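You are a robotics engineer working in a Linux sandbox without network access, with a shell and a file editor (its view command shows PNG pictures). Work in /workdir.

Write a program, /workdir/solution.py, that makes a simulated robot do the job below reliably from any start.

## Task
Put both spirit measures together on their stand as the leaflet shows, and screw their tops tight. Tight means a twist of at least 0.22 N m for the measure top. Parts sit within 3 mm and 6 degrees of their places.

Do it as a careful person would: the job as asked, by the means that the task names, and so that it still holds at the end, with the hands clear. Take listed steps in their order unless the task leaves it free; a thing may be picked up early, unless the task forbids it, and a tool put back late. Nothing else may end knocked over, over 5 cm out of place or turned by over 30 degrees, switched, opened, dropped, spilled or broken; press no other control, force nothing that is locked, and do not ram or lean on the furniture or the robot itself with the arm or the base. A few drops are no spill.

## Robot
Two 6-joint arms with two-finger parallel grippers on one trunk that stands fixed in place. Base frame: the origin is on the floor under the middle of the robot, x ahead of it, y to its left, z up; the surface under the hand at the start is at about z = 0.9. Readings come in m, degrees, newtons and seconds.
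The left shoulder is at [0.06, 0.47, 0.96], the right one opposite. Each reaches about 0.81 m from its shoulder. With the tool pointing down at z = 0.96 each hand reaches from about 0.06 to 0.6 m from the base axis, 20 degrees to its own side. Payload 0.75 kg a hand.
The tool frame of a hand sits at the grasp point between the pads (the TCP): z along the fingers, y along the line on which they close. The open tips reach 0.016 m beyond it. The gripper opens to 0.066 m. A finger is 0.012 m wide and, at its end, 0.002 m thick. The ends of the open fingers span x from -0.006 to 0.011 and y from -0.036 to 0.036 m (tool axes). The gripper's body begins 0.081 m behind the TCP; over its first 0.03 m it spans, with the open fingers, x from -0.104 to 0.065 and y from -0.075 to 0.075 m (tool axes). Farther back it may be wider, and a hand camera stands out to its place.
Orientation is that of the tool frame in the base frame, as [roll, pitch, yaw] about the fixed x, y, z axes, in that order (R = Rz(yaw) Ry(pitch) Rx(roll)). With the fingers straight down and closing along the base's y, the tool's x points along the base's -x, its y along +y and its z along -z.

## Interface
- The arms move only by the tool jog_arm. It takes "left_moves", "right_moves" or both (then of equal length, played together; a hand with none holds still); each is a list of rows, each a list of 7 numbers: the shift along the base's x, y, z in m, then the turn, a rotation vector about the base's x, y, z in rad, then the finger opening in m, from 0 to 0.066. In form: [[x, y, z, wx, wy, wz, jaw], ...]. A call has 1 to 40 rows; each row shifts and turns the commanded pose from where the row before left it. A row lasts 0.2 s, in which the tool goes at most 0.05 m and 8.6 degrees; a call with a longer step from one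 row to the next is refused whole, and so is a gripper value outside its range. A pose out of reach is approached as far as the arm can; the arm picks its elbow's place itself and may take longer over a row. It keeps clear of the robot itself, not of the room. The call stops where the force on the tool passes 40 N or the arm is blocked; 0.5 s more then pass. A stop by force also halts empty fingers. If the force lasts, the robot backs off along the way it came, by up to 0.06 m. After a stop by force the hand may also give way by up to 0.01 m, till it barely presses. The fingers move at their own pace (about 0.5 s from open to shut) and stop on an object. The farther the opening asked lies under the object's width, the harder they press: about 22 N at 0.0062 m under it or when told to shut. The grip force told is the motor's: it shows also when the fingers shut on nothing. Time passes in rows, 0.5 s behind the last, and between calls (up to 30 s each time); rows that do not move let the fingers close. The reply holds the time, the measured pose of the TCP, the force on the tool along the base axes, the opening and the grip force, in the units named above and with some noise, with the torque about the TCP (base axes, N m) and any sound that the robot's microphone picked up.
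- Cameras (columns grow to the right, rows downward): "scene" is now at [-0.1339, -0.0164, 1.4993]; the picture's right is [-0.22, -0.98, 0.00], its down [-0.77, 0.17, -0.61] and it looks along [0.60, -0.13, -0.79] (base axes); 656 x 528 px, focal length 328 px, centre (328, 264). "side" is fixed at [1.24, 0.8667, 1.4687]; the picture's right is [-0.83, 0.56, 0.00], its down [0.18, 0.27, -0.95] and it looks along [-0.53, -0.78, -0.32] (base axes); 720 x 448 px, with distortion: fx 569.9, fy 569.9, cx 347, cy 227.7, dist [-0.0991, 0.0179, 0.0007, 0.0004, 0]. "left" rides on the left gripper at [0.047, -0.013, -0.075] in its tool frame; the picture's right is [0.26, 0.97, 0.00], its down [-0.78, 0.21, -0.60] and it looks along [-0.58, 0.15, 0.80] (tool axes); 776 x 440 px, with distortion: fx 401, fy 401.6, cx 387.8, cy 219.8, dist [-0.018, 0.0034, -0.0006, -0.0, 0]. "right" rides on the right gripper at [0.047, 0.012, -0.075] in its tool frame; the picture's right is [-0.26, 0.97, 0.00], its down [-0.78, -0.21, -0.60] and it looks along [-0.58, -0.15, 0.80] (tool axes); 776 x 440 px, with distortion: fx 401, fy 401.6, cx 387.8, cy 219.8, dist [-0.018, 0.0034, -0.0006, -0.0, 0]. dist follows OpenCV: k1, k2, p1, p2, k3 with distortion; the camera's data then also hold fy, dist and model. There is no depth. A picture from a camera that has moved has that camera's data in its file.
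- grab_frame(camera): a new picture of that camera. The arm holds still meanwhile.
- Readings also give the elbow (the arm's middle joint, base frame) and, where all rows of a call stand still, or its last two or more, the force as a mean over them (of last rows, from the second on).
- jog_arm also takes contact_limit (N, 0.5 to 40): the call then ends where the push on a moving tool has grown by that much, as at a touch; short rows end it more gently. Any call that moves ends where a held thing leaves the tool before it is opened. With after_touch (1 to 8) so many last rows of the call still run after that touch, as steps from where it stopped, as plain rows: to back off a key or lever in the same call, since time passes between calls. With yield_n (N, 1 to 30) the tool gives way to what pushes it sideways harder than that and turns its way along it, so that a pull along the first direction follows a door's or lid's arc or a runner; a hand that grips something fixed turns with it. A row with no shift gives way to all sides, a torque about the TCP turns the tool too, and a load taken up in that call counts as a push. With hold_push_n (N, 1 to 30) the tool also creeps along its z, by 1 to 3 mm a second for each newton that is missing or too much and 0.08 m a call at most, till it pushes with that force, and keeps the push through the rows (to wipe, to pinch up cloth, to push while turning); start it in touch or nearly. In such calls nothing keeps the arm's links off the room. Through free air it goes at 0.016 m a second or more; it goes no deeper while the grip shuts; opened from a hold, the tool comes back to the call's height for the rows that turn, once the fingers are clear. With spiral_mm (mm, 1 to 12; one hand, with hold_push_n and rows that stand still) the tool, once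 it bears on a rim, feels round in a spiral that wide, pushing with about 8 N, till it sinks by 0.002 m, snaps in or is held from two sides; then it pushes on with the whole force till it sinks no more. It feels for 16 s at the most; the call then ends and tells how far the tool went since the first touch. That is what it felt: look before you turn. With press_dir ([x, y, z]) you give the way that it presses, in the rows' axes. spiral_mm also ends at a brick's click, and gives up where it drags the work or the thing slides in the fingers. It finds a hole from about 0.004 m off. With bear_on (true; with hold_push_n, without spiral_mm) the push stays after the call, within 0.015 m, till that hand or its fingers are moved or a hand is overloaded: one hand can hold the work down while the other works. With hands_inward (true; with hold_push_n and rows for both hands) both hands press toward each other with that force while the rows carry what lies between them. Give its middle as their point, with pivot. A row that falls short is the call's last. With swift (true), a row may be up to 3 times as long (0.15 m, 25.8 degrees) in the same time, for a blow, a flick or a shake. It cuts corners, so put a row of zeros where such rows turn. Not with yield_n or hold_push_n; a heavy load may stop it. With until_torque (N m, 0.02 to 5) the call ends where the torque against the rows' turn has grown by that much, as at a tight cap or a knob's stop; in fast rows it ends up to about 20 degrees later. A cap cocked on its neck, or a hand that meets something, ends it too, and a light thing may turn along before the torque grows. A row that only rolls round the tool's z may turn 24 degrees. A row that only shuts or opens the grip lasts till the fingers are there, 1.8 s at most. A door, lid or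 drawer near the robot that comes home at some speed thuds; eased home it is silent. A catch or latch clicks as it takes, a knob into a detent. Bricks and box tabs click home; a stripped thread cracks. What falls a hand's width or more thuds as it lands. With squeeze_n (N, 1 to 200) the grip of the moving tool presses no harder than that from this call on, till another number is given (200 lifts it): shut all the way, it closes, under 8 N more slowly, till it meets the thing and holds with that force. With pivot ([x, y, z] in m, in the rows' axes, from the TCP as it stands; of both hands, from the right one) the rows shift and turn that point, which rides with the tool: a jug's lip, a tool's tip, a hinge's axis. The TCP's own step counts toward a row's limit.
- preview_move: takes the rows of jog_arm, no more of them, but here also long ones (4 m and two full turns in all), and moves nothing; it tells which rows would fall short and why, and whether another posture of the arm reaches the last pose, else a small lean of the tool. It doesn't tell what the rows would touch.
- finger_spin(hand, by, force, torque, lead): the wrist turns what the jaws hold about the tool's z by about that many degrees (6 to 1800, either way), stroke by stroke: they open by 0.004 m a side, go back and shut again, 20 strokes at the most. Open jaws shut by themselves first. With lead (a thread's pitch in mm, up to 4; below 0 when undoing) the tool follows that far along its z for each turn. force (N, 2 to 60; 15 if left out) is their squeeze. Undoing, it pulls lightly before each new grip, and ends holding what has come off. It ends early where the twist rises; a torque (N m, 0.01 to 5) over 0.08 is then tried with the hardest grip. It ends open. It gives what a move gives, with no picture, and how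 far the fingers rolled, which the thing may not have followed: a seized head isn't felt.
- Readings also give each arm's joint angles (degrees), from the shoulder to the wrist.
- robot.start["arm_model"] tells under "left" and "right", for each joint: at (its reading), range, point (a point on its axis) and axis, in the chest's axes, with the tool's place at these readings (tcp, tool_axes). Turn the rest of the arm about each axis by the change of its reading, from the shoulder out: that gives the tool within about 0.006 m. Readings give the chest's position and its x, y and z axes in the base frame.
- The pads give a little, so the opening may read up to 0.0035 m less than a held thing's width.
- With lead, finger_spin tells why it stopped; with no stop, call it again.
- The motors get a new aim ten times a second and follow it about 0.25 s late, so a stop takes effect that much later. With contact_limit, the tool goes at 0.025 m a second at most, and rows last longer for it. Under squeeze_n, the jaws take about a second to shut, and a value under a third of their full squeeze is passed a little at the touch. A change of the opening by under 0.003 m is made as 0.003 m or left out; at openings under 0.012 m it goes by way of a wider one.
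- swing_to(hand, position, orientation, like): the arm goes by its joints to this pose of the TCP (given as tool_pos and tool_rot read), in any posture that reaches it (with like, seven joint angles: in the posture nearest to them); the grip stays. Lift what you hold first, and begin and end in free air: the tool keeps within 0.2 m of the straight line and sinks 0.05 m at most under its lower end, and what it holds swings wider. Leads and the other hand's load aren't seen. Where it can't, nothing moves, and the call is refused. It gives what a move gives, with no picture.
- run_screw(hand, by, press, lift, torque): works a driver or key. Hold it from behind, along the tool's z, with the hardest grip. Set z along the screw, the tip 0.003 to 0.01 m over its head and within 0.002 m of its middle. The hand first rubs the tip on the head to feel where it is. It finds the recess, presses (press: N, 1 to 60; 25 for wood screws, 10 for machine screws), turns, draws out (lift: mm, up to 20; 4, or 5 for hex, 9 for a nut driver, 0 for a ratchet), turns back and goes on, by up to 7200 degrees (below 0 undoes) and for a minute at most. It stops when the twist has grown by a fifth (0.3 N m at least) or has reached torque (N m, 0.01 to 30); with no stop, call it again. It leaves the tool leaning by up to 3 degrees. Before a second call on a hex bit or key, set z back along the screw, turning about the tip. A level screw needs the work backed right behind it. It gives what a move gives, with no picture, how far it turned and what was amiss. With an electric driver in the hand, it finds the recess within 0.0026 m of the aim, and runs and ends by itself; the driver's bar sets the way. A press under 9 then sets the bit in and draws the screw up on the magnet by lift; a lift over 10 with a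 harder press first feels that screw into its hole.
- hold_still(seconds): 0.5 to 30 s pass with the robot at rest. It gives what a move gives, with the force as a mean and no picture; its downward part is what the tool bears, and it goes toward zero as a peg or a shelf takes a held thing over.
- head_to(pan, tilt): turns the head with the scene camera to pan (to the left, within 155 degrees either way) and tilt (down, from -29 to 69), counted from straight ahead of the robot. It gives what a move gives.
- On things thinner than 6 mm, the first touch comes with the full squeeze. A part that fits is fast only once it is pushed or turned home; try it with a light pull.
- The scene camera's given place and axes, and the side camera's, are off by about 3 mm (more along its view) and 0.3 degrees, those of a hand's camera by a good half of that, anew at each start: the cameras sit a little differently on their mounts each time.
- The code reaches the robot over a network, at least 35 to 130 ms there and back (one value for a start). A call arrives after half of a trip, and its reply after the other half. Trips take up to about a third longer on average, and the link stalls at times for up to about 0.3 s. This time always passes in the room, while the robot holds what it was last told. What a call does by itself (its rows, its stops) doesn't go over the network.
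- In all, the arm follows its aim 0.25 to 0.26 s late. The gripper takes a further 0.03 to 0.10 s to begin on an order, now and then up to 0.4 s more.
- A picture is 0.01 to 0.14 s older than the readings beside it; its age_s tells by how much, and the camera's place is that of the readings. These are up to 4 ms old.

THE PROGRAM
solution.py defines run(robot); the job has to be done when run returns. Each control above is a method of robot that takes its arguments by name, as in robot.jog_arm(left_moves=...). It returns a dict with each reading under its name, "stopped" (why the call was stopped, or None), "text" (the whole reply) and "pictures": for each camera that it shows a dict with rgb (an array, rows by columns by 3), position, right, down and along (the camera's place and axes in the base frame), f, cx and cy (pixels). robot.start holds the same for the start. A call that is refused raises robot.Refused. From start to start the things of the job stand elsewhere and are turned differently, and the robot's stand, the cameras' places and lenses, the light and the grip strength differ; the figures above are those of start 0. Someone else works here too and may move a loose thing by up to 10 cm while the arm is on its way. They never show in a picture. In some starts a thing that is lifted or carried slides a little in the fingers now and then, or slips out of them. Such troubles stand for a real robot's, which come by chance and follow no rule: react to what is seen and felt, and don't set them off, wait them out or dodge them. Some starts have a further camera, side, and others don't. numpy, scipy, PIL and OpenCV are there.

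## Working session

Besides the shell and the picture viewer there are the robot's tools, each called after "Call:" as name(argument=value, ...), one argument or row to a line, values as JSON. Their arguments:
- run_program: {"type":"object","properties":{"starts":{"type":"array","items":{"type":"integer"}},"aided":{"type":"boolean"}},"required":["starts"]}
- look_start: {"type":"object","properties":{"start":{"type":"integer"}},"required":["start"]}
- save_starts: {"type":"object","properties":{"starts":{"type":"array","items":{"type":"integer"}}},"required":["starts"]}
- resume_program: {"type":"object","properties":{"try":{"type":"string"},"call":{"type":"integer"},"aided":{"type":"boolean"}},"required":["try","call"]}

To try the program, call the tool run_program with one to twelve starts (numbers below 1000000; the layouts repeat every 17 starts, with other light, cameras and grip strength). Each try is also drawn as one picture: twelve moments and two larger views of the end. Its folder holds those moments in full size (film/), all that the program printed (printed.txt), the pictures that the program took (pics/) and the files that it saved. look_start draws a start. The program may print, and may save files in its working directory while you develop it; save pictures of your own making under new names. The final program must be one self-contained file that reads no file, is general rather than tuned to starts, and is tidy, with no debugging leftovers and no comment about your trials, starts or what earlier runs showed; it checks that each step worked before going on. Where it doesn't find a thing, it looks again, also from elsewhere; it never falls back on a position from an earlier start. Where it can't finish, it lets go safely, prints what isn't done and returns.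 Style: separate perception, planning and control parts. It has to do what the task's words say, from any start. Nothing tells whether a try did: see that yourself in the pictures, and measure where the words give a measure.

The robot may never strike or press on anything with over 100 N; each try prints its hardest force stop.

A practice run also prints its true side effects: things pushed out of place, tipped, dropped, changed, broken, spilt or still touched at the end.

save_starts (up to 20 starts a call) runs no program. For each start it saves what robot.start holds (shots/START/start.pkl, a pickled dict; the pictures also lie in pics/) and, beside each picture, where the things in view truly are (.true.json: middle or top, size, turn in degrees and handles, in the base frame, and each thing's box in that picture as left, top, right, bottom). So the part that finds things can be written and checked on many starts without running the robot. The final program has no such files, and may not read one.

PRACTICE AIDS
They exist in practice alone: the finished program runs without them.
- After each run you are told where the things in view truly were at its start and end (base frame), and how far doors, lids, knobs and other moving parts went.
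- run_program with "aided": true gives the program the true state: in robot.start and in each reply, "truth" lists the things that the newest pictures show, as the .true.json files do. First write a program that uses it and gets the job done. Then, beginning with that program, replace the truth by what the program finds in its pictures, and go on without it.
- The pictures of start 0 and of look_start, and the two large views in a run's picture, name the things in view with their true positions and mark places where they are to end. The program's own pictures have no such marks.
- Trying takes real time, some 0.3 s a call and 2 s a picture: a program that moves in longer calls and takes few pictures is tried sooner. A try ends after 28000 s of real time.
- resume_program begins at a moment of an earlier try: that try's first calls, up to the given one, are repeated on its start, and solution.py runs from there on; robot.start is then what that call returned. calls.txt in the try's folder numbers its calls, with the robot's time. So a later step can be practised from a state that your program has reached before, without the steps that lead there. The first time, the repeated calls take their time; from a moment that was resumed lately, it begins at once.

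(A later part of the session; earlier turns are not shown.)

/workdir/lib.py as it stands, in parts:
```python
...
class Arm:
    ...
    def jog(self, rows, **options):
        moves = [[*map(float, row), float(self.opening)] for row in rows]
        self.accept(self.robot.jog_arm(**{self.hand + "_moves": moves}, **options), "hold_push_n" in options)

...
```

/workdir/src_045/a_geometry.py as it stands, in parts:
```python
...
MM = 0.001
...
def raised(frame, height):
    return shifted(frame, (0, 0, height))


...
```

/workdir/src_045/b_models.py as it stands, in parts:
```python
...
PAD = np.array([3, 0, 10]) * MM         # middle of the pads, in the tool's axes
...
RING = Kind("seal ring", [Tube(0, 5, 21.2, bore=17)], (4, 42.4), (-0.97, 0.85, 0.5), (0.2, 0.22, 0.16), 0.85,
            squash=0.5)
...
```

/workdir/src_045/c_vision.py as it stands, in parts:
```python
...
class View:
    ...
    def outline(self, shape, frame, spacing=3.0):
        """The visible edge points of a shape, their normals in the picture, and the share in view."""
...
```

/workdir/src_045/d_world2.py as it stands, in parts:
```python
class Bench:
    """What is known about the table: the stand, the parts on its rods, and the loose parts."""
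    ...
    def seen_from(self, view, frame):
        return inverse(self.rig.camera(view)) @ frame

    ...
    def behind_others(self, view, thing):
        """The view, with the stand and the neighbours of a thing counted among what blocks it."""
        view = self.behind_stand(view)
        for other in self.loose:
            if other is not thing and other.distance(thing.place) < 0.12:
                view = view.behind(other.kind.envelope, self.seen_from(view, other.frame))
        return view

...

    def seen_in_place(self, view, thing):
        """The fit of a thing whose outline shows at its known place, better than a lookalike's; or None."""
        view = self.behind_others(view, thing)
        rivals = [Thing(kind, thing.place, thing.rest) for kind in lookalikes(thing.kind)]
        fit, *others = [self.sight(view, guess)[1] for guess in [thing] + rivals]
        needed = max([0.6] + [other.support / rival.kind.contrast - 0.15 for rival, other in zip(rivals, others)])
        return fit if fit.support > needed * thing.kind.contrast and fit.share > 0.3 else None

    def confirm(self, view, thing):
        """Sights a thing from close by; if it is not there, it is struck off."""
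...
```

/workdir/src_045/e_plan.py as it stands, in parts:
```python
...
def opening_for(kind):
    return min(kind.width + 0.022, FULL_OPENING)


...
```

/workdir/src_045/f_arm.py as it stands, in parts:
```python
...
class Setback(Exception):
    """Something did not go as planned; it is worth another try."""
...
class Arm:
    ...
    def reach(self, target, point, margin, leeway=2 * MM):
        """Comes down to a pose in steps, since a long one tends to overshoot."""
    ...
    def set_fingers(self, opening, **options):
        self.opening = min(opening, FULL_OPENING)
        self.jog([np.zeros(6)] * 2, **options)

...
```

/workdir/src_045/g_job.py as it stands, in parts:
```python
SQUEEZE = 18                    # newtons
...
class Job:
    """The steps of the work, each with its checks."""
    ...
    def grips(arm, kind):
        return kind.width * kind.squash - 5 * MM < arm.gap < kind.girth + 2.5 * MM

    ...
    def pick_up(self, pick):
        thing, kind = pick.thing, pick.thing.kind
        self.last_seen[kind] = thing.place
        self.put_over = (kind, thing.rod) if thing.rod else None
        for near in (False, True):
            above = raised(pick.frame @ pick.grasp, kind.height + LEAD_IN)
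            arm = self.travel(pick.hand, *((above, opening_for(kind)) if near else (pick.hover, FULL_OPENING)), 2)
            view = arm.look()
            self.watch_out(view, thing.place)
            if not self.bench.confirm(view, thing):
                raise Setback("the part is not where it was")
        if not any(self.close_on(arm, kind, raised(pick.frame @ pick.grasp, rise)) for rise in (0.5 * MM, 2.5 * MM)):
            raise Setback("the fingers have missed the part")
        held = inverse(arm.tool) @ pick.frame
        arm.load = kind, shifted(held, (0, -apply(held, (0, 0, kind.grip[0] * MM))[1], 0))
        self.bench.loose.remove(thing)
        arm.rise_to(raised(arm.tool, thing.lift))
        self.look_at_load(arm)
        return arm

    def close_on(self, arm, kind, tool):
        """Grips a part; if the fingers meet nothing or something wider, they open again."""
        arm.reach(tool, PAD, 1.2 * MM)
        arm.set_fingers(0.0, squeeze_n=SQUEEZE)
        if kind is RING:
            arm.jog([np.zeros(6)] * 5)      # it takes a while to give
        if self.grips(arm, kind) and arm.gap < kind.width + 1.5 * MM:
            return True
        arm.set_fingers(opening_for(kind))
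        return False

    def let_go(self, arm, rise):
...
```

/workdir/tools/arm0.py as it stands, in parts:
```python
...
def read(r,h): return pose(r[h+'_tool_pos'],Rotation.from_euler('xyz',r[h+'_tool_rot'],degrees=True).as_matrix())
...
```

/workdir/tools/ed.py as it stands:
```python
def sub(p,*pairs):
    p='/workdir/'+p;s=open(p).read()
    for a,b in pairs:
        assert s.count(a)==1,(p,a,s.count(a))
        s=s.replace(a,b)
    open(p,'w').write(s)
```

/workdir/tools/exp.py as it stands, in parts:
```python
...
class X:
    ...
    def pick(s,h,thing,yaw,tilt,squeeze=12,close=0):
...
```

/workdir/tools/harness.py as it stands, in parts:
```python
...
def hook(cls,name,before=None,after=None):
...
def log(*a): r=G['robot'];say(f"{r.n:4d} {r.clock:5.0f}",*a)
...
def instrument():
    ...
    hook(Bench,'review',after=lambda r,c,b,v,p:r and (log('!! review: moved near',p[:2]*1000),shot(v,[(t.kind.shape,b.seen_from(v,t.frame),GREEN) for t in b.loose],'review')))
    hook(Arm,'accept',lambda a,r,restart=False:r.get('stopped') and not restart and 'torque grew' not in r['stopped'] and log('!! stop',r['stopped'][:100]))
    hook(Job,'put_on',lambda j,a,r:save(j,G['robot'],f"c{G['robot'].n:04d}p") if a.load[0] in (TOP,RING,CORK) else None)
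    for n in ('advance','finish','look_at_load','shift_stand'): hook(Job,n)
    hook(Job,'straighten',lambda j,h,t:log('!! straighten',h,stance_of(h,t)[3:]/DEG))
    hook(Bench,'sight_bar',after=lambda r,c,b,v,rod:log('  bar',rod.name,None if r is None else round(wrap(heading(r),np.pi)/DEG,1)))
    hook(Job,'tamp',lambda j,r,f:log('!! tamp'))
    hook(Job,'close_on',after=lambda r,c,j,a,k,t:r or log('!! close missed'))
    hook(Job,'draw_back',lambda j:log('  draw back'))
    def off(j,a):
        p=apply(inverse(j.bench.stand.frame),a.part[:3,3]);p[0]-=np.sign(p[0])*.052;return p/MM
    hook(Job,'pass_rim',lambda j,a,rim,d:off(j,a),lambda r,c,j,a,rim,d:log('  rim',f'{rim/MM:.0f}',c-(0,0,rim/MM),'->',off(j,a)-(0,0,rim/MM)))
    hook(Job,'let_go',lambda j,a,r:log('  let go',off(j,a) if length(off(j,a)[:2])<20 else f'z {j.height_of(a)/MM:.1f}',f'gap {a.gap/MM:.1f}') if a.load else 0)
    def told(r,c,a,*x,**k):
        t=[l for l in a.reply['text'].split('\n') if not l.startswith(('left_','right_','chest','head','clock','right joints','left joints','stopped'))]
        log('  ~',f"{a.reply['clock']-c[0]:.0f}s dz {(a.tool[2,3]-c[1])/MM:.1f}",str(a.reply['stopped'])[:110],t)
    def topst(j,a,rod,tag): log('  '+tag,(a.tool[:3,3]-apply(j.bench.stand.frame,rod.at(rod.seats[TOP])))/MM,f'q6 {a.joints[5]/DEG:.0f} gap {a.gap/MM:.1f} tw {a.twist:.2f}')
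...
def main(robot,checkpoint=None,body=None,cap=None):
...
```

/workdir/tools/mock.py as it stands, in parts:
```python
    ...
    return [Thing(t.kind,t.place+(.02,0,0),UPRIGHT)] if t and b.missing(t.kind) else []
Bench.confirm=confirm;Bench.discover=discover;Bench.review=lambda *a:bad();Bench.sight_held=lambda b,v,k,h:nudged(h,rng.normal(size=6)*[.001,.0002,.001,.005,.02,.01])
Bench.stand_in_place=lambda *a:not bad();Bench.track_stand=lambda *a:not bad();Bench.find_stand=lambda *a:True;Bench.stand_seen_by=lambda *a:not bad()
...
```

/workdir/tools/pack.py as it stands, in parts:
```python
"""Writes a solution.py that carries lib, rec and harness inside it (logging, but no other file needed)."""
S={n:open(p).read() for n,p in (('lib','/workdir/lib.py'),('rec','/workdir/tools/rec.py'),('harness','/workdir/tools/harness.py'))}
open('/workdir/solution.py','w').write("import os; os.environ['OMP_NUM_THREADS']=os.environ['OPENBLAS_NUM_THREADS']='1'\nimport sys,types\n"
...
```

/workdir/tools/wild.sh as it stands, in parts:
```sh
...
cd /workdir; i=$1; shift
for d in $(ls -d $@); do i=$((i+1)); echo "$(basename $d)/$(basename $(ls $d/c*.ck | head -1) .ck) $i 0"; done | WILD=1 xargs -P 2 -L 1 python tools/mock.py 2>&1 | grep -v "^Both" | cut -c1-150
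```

```bash
cd /workdir && cat > /tmp/e1.py <<'EOF'
import sys; sys.path.insert(0,'tools')
from ed import sub
sub('src/d_world2.py',
('''    def seen_in_place(self, view, thing):
''','''    def in_view(self, view, thing):
        """Whether enough of a thing's place shows in a view to tell if it is there."""
        return self.behind_others(view, thing).outline(thing.kind.shape, self.seen_from(view, thing.frame))[2] > 0.36

    def seen_in_place(self, view, thing):
'''))
sub('src/g_job.py',
('''            if not self.bench.confirm(view, thing):
                raise Setback("the part is not where it was")
        if not any(self.close_on(arm, kind, raised(pick.frame @ pick.grasp, rise)) for rise in (0.5 * MM, 2.5 * MM)):
''','''            if (not near or self.bench.in_view(view, thing)) and not self.bench.confirm(view, thing):
                raise Setback("the part is not where it was")
        if not self.close_on(arm, kind, pick.frame @ pick.grasp):
'''),
('''        """Grips a part; if the fingers meet nothing or something wider, they open again."""
        arm.reach(tool, PAD, 1.2 * MM)
        arm.set_fingers(0.0, squeeze_n=SQUEEZE)
        if kind is RING:
            arm.jog([np.zeros(6)] * 5)      # it takes a while to give
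        if self.grips(arm, kind) and arm.gap < kind.width + 1.5 * MM:
            return True
        arm.set_fingers(opening_for(kind))
        return False
''','''        """Grips a part, a little higher up if the fingers meet something wider; tells whether they have it."""
        for rise in (0.5 * MM, 2.5 * MM, 4.5 * MM):
            arm.reach(raised(tool, rise), PAD, 1.2 * MM)
            arm.set_fingers(0.0, squeeze_n=SQUEEZE)
            if kind is RING:
                arm.jog([np.zeros(6)] * 5)      # it takes a while to give
            wider = arm.gap > kind.width + 1.5 * MM
            if self.grips(arm, kind) and not wider:
                return True
            arm.set_fingers(opening_for(kind))
            if not wider:
                break
        return False
'''))
sub('tools/mock.py',("Bench.confirm=confirm;Bench.discover=discover;","Bench.confirm=confirm;Bench.in_view=lambda *a:not bad();Bench.discover=discover;"))
sub('tools/harness.py',("    hook(Job,'draw_back',","    hook(Bench,'in_view',after=lambda r,c,b,v,t:r or log('  (not in view)'))\n    hook(Job,'draw_back',"))
EOF
python /tmp/e1.py && sh tools/build.sh && cat src/b_models.py && grep -h "close missed" -B3 -A4 runs/04[135]*/log.txt | grep -c "close missed"; cat tools/build.sh; sed -n 1,40p src/a_geometry.py
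```

```text
# ======================================================================================
# Models of the gripper, the parts and the stand
# ======================================================================================

FULL_OPENING = 0.066
PAD = np.array([3, 0, 10]) * MM         # middle of the pads, in the tool's axes
TIPS = np.array([3, 0, 16]) * MM        # the same for the fingertips
LENS = np.array([47, 0, -75]) * MM      # about where the hand's camera is
FINGER_CORNERS = [(-1.7, 0, 16), (7.9, 0, 16), (-1.7, 2.7, 16), (7.9, 2.7, 16), (-33, 4, -81),
                  (28, 4, -81), (-33, 43, -81), (28, 43, -81)]
CARRIAGE_CORNERS = [(-15, 12, -38), (20, 12, -38), (-15, 90, -38), (20, 90, -38),
                    (-15, 2, -81), (30, 2, -81), (-15, 90, -81), (30, 90, -81)]
FINGER = {side: Hull(np.multiply(FINGER_CORNERS, (1, side, 1))) for side in (1, -1)}
CARRIAGE = {side: Hull(np.multiply(CARRIAGE_CORNERS, (1, side, 1))) for side in (1, -1)}
GRIPPER_BODY = [Box((-36, 40), (-75, 75), (-150, -81)), Box((-104, 0), (-45, 45), (-160, -104)),
                Box((30, 68), (-36, 36), (-120, -66)), Box((-45, 45), (-45, 45), (-245, -150))]
FOREARM_RADIUS = 0.04


def fingers(opening):
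    return [FINGER[side].moved(np.array([0, side * opening / 2, 0])) for side in (1, -1)]


def blinkers(opening):
    """All that blocks the view of a hand's own camera."""
    return fingers(opening) + [CARRIAGE[side].moved(np.array([0, side * opening / 2, 0]))
                               for side in (1, -1)]


class FingerTips:
    """The edges of the open fingers that stand out in the hand's own picture."""

    CORNERS = np.array([(-16.36, 4.03, -26.1), (-1.66, -0.17, 15.87), (7.91, -0.17, 15.87),
                        (7.91, 2.56, 15.87), (16.73, 20.2, -26.1)]) * MM

    def __init__(self, opening):
        sides = [(self.CORNERS + (0, opening / 2, 0)) * (1, side, 1) for side in (1, -1)]
        self.lines = [corners[[i, i + 1]] for corners in sides for i in (0, 1, 3)]

    def edges(self, eye, step):
        return along_lines(self.lines, step)

    def hides(self, points, eye):
        return np.zeros(len(points), bool)


@dataclass(eq=False)
class Kind:
    """A sort of part. Its frame is the middle of its underside, with z along its bore."""
    name: str
    shape: list
    grip: tuple                 # height and width at which it is gripped, in millimetres
    colour: tuple               # log brightness, redness and yellowness against the table
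    spread: tuple               # how much these vary
    contrast: float = 0.75      # share of its outline that shows as edges
    count: int = 2
    period: float = 0.0         # turn after which it looks the same again; 0 if it is round
    squash: float = 1.0         # share of its width that is left of it in a grip

    def squashed(self, opening):
        """Whether fingers with this opening have it pressed out of shape."""
        return self.squash < 1 and opening < 0.8 * self.width

    def __post_init__(self):
        self.skin = skin(self.shape, 4 * MM)
        self.height = self.skin[:, 2].max()
        self.radius = length(self.skin[:, :2]).max()
        self.width = self.grip[1] * MM
        self.girth = 2 * max(solid.radius for solid in self.shape if isinstance(solid, Tube))
        self.gripped = self.shape if self.squash == 1 else [Oval(self.shape[0], self.squash)]
        self.envelope = [Hull(self.skin * (1, self.squash, 1) / MM)]
        core = self.skin[length(self.skin[:, :2]) < (0.013 if self.period == np.pi else 0.033)]
        inward = (0.7, 0.7, 1) if self.height > 0.01 else 1
        self.probes = core[np.linspace(0, len(core) - 1, 14).astype(int)] * inward


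BLACK = (-1.33, 0.025, 0.055), (0.22, 0.025, 0.035)
GLASSY = (-0.26, -0.07, -0.042), (0.12, 0.018, 0.022)
BAR = Kind("push bar", [Tube(0, 12.5, 12, bore=7.3), RoundedBox((8, 42.5), (-3.6, 3.6), (1.5, 9.5)),
                        RoundedBox((-42.5, -8), (-3.6, 3.6), (1.5, 9.5))], (8, 24), *BLACK, period=np.pi)
SPRING = Kind("spring", [Tube(0, 18, 8.9, bore=7)], (9, 18), (-0.48, -0.01, -0.01), (0.14, 0.015, 0.014), 0.7)
BODY = Kind("valve body", [Tube(0, 8.5, 13.5, 21.1, 3.4), Tube(8.5, 14, 21.1, bore=3.4),
                           Tube(14, 23, 16.4, bore=3.4), Tube(23, 26, 16.4, 14.5, 3.4)], (22.5, 32.8), *BLACK)
RING = Kind("seal ring", [Tube(0, 5, 21.2, bore=17)], (4, 42.4), (-0.97, 0.85, 0.5), (0.2, 0.22, 0.16), 0.85,
            squash=0.5)
PLUNGER = Kind("plunger", [Tube(0, 4.5, 10.8, bore=3.4), Tube(4.5, 20, 6.9, bore=3.4)], (16, 13.8),
               (-0.32, 0.0, 0.022), (0.14, 0.015, 0.014), 0.8)
SHORT_CHAMBER = Kind("short chamber", [Tube(0, 42, 20.2, bore=16.7, clear=True)], (22, 40.4), *GLASSY, 0.55, 1)
TALL_CHAMBER = Kind("tall chamber", [Tube(0, 68, 20.2, bore=16.7, clear=True)], (30, 40.4), *GLASSY, 0.55, 1)
TOP = Kind("measure top", [Tube(0, 13, 22.2), Tube(13, 35.6, 6.9)], (9.5, 44.4), *BLACK)
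CORK = Kind("cork collar", [Tube(0, 21, 12.4, 10.1, 7.2)], (9, 24), (-0.78, 0.23, 0.41), (0.18, 0.05, 0.08), 0.85)
PARTS = [BAR, SPRING, BODY, RING, PLUNGER, SHORT_CHAMBER, TALL_CHAMBER, TOP, CORK]
CUP = Kind("cup", [Tube(0, 76, 29.5, 41, clear=True)], (38, 70), (-0.06, 0, 0), (0.15, 0.025, 0.025), 0.6)
UPRIGHT, ON_RAILS = pose(), pose((0, 0, 13 * MM))      # how parts rest; the rings are laid out on rails
RAILS = skin([Box((-14, 14), (-27, 27), (0, 13))], 4 * MM)
SLEEVE_TOP, SPIGOT_TOP = 52 * MM, 79 * MM
LEAD_IN = 12 * MM               # by how much a part clears a rod before it is lowered onto it


@dataclass(eq=False)
class Rod:
    name: str
    offset: float               # from the middle of the stand, along its length
    tip: float                  # height of its end above the table
    chamber: Kind

    def __post_init__(self):
        lid = 72 * MM + self.chamber.height
        self.seats = {BAR: 22 * MM, SPRING: 34.5 * MM, BODY: 53 * MM, RING: 67 * MM, PLUNGER: SPIGOT_TOP,
                      self.chamber: 72 * MM, TOP: lid, CORK: lid + 13 * MM}
        self.shape = moved([Tube(22, 52, 6.5), Tube(52, self.tip / MM - 0.3, 3)], self.at(0))

    def at(self, height):
        """A point on this rod, in the frame of the stand."""
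        return np.array([self.offset, 0, height])

    def rims(self, kind):
        """The heights of the edges on which a part can catch on its way down."""
        if kind in (BAR, SPRING):
            return [self.tip, SLEEVE_TOP]
        if kind in (RING, self.chamber):
            return [SPIGOT_TOP]
        return [self.summit(kind)]

    def mishaps(self, kind):
        """Frames, as seen from its seat, near which a part may lie that has not gone home."""
        lifts = sorted({min(max(rim - self.seats[kind], 0), 0.03) for rim in self.rims(kind)} | {6 * MM})
        angles = np.arange(0, kind.period, 30 * DEG) if kind.period else [0]
        frames = [pose((0, 0, lift), turn(2, angle)) for lift in lifts for angle in angles]
        hanging = pose((7 * MM, 0, 5 * MM), turn(1, 33 * DEG))
        return frames + [pose(rotation=turn(2, k * 45 * DEG)) @ hanging for k in range(8) if kind is RING]

    def summit(self, kind):
        """The height over which a part has to be lifted."""
        return self.seats[TOP] + TOP.height if kind is CORK else self.tip


SHORT_ROD = Rod("25 ml", -52 * MM, 126 * MM, SHORT_CHAMBER)
TALL_ROD = Rod("50 ml", 52 * MM, 152 * MM, TALL_CHAMBER)
RODS = [SHORT_ROD, TALL_ROD]
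STAND = Kind("measure stand", [Box((-94.8, 94.8), (-34.5, 34.5), (0, 21.8))] + SHORT_ROD.shape + TALL_ROD.shape,
             (38, 13), (-0.5, -0.03, -0.05), (0.6, 0.1, 0.1), count=1, period=2 * np.pi)
LEAFLET = [(kind, rod) for kind in PARTS for rod in RODS if kind in rod.seats]


19
#!/bin/sh
cd /workdir; cat src/[a-y]_*.py > lib.py
"""Assembles two spirit measures on their stand, in the order of the leaflet.

The file has five parts: geometry, models, perception, planning and control.
Lengths are in metres and angles in radians; shapes are written down in millimetres.
"""
import copy
import itertools
from contextlib import contextmanager, suppress
from dataclasses import dataclass
from functools import lru_cache

import cv2
import numpy as np
from scipy.linalg import block_diag
from scipy.spatial import ConvexHull, cKDTree
from scipy.spatial.transform import Rotation

# ======================================================================================
# Geometry
# ======================================================================================

MM = 0.001
DEG = np.pi / 180
TABLE = 0.9
HANDS = ("left", "right")
SHOULDER = {"left": np.array([0.06, 0.47, 0.96]), "right": np.array([0.06, -0.47, 0.96])}
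UPPER_ARM, FOREARM, WRIST_TO_TCP = 0.30594, 0.3, 0.2


def turn(axis, angle):
    """Rotation matrices about the x, y or z axis (0, 1, 2)."""
    i, j = (axis + 1) % 3, (axis + 2) % 3
    matrix = np.zeros(np.shape(angle) + (3, 3))
    matrix[..., axis, axis] = 1
    matrix[..., i, i] = matrix[..., j, j] = np.cos(angle)
    matrix[..., j, i] = np.sin(angle)
    matrix[..., i, j] = -matrix[..., j, i]
    return matrix
```

```bash
cd /workdir && cat tools/replay2.py; cat tools/rec.py; cat tools/allmock.sh
```

```text
"""replay2.replay(DIR, ckN, upto): open-loop replay from a checkpoint; returns the job."""
import sys,os,pickle; sys.path[:0]=['/workdir','/workdir/tools']
import harness,lib
from rec import load
class Done(BaseException): pass
class Fake:
    class Refused(Exception): pass
    def __init__(s,R,n,upto): s.R=R;s.start=R[n][2];s.i=n;s.upto=upto
    def __getattr__(s,name):
        def call(**kw):
            s.i+=1
            n,k,r=s.R[s.i]
            if n!=name or s.i>s.upto: raise Done(s.i,n,name)
            return r
        return call
def replay(d,ck,upto,body=None):
    R=load('/workdir/runs/'+d);os.makedirs('/tmp/rp',exist_ok=True);os.chdir('/tmp/rp');open('log.txt','w')
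    harness.Rec.note=lambda *a:0
    try: harness.main(Fake(R,int(ck[1:5]),upto),d+'/'+ck,body,cap=3000)
    except Done as e: print('done',e)
    return R
import pickle,time
class Rec:
    """Records every call and reply to rec.pkl."""
    def __init__(s,robot):
        s._r=robot;s.start=robot.start;s.Refused=robot.Refused;s._f=open('rec.pkl','wb');s.n=0;s.cap=1e9;s.last=robot.start;s.clock=0;s.note('start',{},robot.start)
    def note(s,*a): pickle.dump(a,s._f);s._f.flush()
    def __getattr__(s,name):
        def call(**kw):
            s.n+=1
            if s.n>s.cap: raise RuntimeError('cap')
            try: r=getattr(s._r,name)(**kw)
            except s.Refused as e: s.note(name,kw,str(e));raise
            s.note(name,kw,r);s.last=r;s.clock=r.get('clock',s.clock);return r
        return call
def load(d):
    out=[]
    with open(d+'/rec.pkl','rb') as f:
        while True:
            try: out.append(pickle.load(f))
            except (EOFError,pickle.UnpicklingError): return out
def say(*a):
    with open('log.txt','a') as f: print(*a,file=f)
# allmock.sh GLOB : whole job on the ideal robot for the first checkpoint of each run
cd /workdir; i=100
for d in $(ls -d $@); do i=$((i+1)); echo "$(basename $d)/$(basename $(ls $d/c*.ck | head -1) .ck) $i 0"; done | xargs -P 2 -L 1 python tools/mock.py 2>&1 | cut -c1-150
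tools/replay.py runs/DIR N = open-loop replay of recorded replies through present lib (log in /tmp/rp)
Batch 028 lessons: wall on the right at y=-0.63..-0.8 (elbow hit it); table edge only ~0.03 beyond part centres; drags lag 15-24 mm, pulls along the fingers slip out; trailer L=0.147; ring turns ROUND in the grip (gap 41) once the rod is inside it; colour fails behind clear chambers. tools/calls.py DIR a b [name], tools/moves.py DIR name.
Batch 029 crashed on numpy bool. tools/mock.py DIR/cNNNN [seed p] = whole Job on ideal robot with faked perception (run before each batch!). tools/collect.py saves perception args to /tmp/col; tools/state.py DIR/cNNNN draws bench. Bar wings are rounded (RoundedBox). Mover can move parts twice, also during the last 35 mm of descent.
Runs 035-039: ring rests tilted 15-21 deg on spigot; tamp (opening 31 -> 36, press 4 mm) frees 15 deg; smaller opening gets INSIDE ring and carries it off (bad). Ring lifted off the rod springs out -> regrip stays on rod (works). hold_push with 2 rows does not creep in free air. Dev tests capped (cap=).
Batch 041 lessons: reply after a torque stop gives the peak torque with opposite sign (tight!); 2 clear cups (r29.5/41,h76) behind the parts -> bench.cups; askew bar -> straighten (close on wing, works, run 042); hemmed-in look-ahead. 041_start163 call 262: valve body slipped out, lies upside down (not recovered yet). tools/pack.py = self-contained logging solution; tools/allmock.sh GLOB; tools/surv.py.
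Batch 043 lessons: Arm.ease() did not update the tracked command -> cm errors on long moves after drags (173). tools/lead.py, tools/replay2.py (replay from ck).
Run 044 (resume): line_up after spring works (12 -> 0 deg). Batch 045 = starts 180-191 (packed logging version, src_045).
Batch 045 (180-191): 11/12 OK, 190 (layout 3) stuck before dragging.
```

```bash
cd /workdir && cp solution.py /workdir/solution_045_packed.py && for s in 1 2; do python tools/mock.py 045_start190/c0077 $s 0.03 & done; wait; cat > solution.py <<'EOF'
import sys
sys.path[:0]=['/workdir','/workdir/tools']
import harness
def run(robot):
    harness.main(robot,'045_start190/c0077',None,1300)
EOF
```

```text
Both measures are put together and their tops are tight.
045_start190/c0077 2 1214 s 11 setbacks 11 ferries
Both measures are put together and their tops are tight.
045_start190/c0077 1 1186 s 9 setbacks 12 ferries
```

Call:
resume_program(
  try="045_start190",
  call=77,
)

```text
start 190: the program ran to its end; ended at 1696 s after 764 calls; force stops 0; side effects: none; picture: runs/046_start190/film.png
truly, at the start (base frame, m): measure stand middle [0.56, 0.067, 0.976], turned -82.0 degrees; push bar middle [0.577, 0.421, 0.906], turned 13.0 degrees; spring middle [0.478, 0.063, 0.909], turned -160.0 degrees; valve body middle [0.636, -0.435, 0.913], turned -163.0 degrees; seal ring middle [0.537, -0.32, 0.915], turned -103.0 degrees; plunger middle [0.425, -0.079, 0.91], turned 97.0 degrees; short chamber middle [0.496, 0.212, 0.921], turned 78.0 degrees; cork collar middle [0.441, -0.168, 0.91], turned -172.0 degrees; push bar middle [0.428, 0.118, 0.906], turned -77.0 degrees; spring middle [0.479, 0.12, 0.909], turned 3.0 degrees; valve body middle [0.434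, -0.23, 0.913], turned 3.0 degrees; seal ring middle [0.519, -0.393, 0.915], turned -103.0 degrees; plunger middle [0.523, 0.303, 0.91], turned -34.0 degrees; tall chamber middle [0.599, -0.174, 0.934], turned 106.0 degrees; cork collar middle [0.424, -0.371, 0.91], turned 165.0 degrees; measure top middle [0.492, -0.474, 0.918], turned -101.0 degrees
truly, at the end (base frame, m): measure stand middle [0.455, -0.249, 0.976], turned -105.0 degrees; push bar middle [0.442, -0.3, 0.928], turned 73.0 degrees; spring middle [0.469, -0.2, 0.943], turned 166.0 degrees; valve body middle [0.469, -0.199, 0.966], turned -104.0 degrees; seal ring middle [0.441, -0.299, 0.969], turned 24.0 degrees; plunger middle [0.469, -0.2, 0.989], turned 80.0 degrees; short chamber middle [0.469, -0.199, 0.993], turned 39.0 degrees; cork collar middle [0.469, -0.199, 1.037], turned 179.0 degrees; push bar middle [0.469, -0.2, 0.928], turned -105.0 degrees; spring middle [0.442, -0.299, 0.943], turned -47.0 degrees; valve body middle [0.442, -0.299, 0.966], turned -113.0 degrees; seal ring middle [0.469, -0.2, 0.969], turned -143.0 degrees; plunger middle [0.442, -0.3, 0.989], turned -89.0 degrees; tall chamber middle [0.442, -0.299, 1.006], turned 101.0 degrees; cork collar middle [0.442, -0.3, 1.063], turned 130.0 degrees; measure top middle [0.469, -0.199, 1.032], turned 4.0 degrees
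Both measures are put together and their tops are tight.
```

```bash
cd /workdir; cp solution_045_packed.py solution.py; grep -n '!!\|not in view\|==\|??\|drag' runs/046_start190/log.txt | cut -c1-170; tail -2 runs/046_start190/log.txt
```

```text
1:  77     0 == bring
28: 133   280   (not in view)
36: 153   312   (not in view)
42: 168   334 drag left 25 ml [ 10.9 -89.3   0. ]
45: 183   376   dragged [  12.7  -84.6 -360.9]
46: 183   376 drag right 50 ml [ -63.9 -101.6    0. ]
50: 196   400   dragged [ -50.2 -100.3  -10.1]
51: 196   400 drag right 50 ml [-71.7 -96.2   0. ]
54: 209   425   dragged [ -61.7 -100.3  -14. ]
55: 209   425 drag right 50 ml [ -5.3 -29.5   0. ]
58: 221   446   dragged [ -7.8 -30.4   2.2]
59: 221   446 == push bar 50 ml
82: 266   541 == push bar 25 ml
87: 270   547 !! Setback advance the part is not on its seat
103: 302   605 == push bar 50 ml
106: 304   610 == spring 25 ml
124: 329   662 == spring 50 ml
149: 375   747 == valve body 25 ml
162: 398   791 == valve body 50 ml
175: 419   834 == seal ring 25 ml
188: 442   875 == seal ring 50 ml
191: 444   882 !! Setback pick_up the part is not where it was
193: 446   885 ?? search seal ring
211: 490   965 == plunger 25 ml
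225: 514  1018 == plunger 50 ml
246: 552  1095 == short chamber 25 ml
267: 597  1178 == tall chamber 50 ml
281: 620  1220 == measure top 25 ml
330: 712  1428 == measure top 50 ml
373: 798  1619 == cork collar 25 ml
387: 818  1655 == cork collar 50 ml
 840  1693   seat 0.87 [ 0.1 -0.1  0.3 -2.6 -2.8  0. ] []
 841  1696 end cpu 94
```

View /workdir/runs/046_start190/film.png

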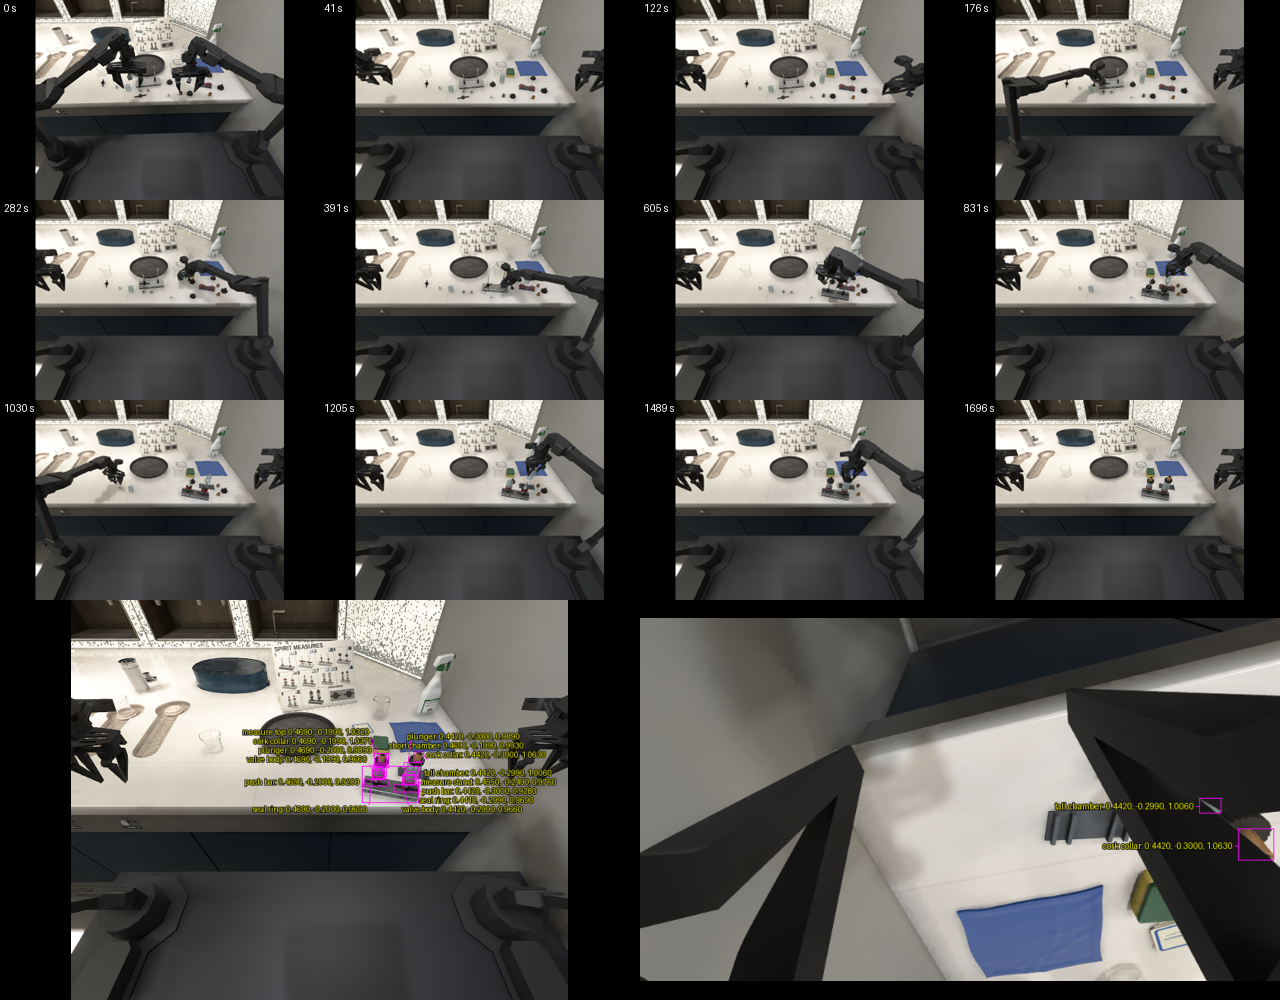

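```bash
cd /workdir && cat tools/pack.py; sh tools/build.sh; cp lib.py solution.py; cp -r src src_047; awk 'length>120' solution.py | wc -l; grep -n "print(\|open(\|pickle\|truth\|environ\|trial[^s]\|batch\|TODO\|debug" solution.py; grep -n "#" solution.py | grep -v "====\|----" | cut -c1-170 | sed 's/^\([0-9]*\):.*# /\1 /' | tr '\n' ';' ; echo; python - <<'EOF'
import ast,re,builtins
s=open('/workdir/solution.py').read();t=ast.parse(s)
defs=[n.name for n in ast.walk(t) if isinstance(n,(ast.FunctionDef,ast.ClassDef))]+[x.id for n in t.body if isinstance(n,ast.Assign) for tg in n.targets for x in ast.walk(tg) if isinstance(x,ast.Name)]
print('unused:',[d for d in set(defs) if len(re.findall(r'\b'+d+r'\b',s))<2 and not d.startswith('__')])
import importlib.util as u;sp=u.spec_from_file_location('sol','/workdir/solution.py');m=u.module_from_spec(sp);import sys;sys.modules['sol']=m;sp.loader.exec_module(m);print('ok',m.run)
EOF
diff <(cat src_045/[a-y]_*.py) solution.py | wc -l
```

```text
"""Writes a solution.py that carries lib, rec and harness inside it (logging, but no other file needed)."""
S={n:open(p).read() for n,p in (('lib','/workdir/lib.py'),('rec','/workdir/tools/rec.py'),('harness','/workdir/tools/harness.py'))}
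open('/workdir/solution.py','w').write("import os; os.environ['OMP_NUM_THREADS']=os.environ['OPENBLAS_NUM_THREADS']='1'\nimport sys,types\n"
 f"for name,text in {S!r}.items():\n    sys.modules[name]=types.ModuleType(name);exec(compile(text,name+'.py','exec'),sys.modules[name].__dict__)\n"
 "sys.modules['lib'].cv2.setNumThreads(1)\ndef run(robot): sys.modules['harness'].main(robot)\n")
0
2443:        print("Cannot finish:", reason)
2447:    print("Not done: " + ", ".join(undone) if undone else "Both measures are put together and their tops are tight.")
19 Geometry;270 Models of the gripper, the parts and the stand;274 middle of the pads, in the tool's axes;275 the same for the fingertips;276 about where the hand's camera is;320 height and width at which it is gripped, in millimetres;321 log brightness, redness and yellowness against the table;322 how much these vary;323 share of its outline that shows as edges;325 turn after which it looks the same again; 0 if it is round;326 share of its width that is left of it in a grip;362 how parts rest; the rings are laid out on rails;365 by how much a part clears a rod before it is lowered onto it;371 from the middle of the stand, along its length;372 height of its end above the table;415 Perception;474 (shape, its frame): what may stand in front of other things;558 of the thing, in the camera's axes;559 six equations [A | b] that a nudge of this frame should meet;560 share of the visible outline that lies on edges;561 share of the outline that is in view;681 by how much a bar may be turned against the stand;713 x, y and heading;714 its frame as seen from that place;715 the rod on which it has got stuck, if any;745 None for the hand's own fingers;843 places of the rails on which the seal rings are laid out;844 points where the table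 may be used;845 points where it may not;846 how far to either side the room is known to be free;1026 coils and bends mislead;1181 Planning;1184 from shoulder to wrist, with the elbow still a little bent;1185 height of the TCP at which the fingers clear the loose parts;1186 the same for the stand;1190 of the fingers against a bar's wings;1191 by how much margins may shrink once a part is in the fingers;1192 height of the TCP over the seat of a top that is turned;1193 from the shoulder to a rod by which the stand can be drawn;1277 a top has to sit on the axis about which the wrist rolls;1294 the tool's pose in the thing's frame;1295 turn of that frame about its axis, for round things;1296 the tool's pose for a last look at the thing;1311 turn of the part against the stand;1312 height of the part at which it is let go;1313 the tool's pose for a last look at part and stand;1319 that the stand goes through;1320 by which it is moved first;1321 of that rod;1335 grows with setbacks, so that other ways are tried;1438 the fingers close in between the rails;1682 along the fingers, the rod is held by friction alone;1695 Control;1719 command needed to start a joint;1725 the kind of the part in the fingers, and its frame in the tool's axes;1848 newtons;1849 the same, to lift the limit;1850 newton metres at which a top begins to bear;1851 the same when it is tight, with room for the wrist's own friction;1852 newton metres for each radian that a top is turned once it bears;1853 the wrist's roll to either side while it turns a top;1854 that are put up with in one piece of work;1855 of the whole table, before a part is given up;1856 that one piece of work may take;1869 where to begin the search for a kind of part that is missing;1870 the kind of part and the rod over which it was last seen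;1871 whether it has been pushed down since;1873 the rods whose tops have been screwed tight;1874 the rods whose bars could not be brought into line;1879 the other hand may not reach that rod later on;1885 for the last time, since the springs cover what it is drawn by;1886 drawing it may have turned the bars;1978 with these parts as marks, the rest are found more surely;2098 it takes a while to give;2209 if the rod slips out, the picture afterwards tells how far it came;2258 it is round whenever the rod is inside it;2322 too wide for both tips to get inside the ring;2371 a stop tells the torque with which the top has held against it;2374 a weak grip slips a little sooner;2431 no spot could be reached, so it is lowered onto what lies below;
unused: ['run']
ok <function run at 0x7fe21d718220>
35
```

```bash
cd /workdir && python - <<'EOF'
import sys; sys.path.insert(0,'tools')
from ed import sub
sub('src/g_job.py',('''def run(robot):
    job = Job(robot)
''','''def run(robot):
    cv2.setNumThreads(1)        # the pictures are small, and processor time passes in the room
    job = Job(robot)
'''))
EOF
sh tools/build.sh; cp lib.py solution.py; cp src/g_job.py src_047/; python tools/mock.py 045_start181/$(basename $(ls runs/045_start181/c*.ck | head -1) .ck) 5 0.02; tail -14 solution.py
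```

```text
Both measures are put together and their tops are tight.
045_start181/c0038 5 1015 s 8 setbacks 8 ferries
                self.let_go(arm, 0.08)


def run(robot):
    cv2.setNumThreads(1)        # the pictures are small, and processor time passes in the room
    job = Job(robot)
    try:
        job.work()
    except (Setback, Stuck, robot.Refused) as reason:
        print("Cannot finish:", reason)
    job.finish()
    undone = [f"{kind.name} on the {rod.name} rod" for kind, rod in LEAFLET if kind not in job.bench.stacks[rod]]
    undone += [f"push bar in line on the {rod.name} rod" for rod in job.crooked]
    print("Not done: " + ", ".join(undone) if undone else "Both measures are put together and their tops are tight.")
```

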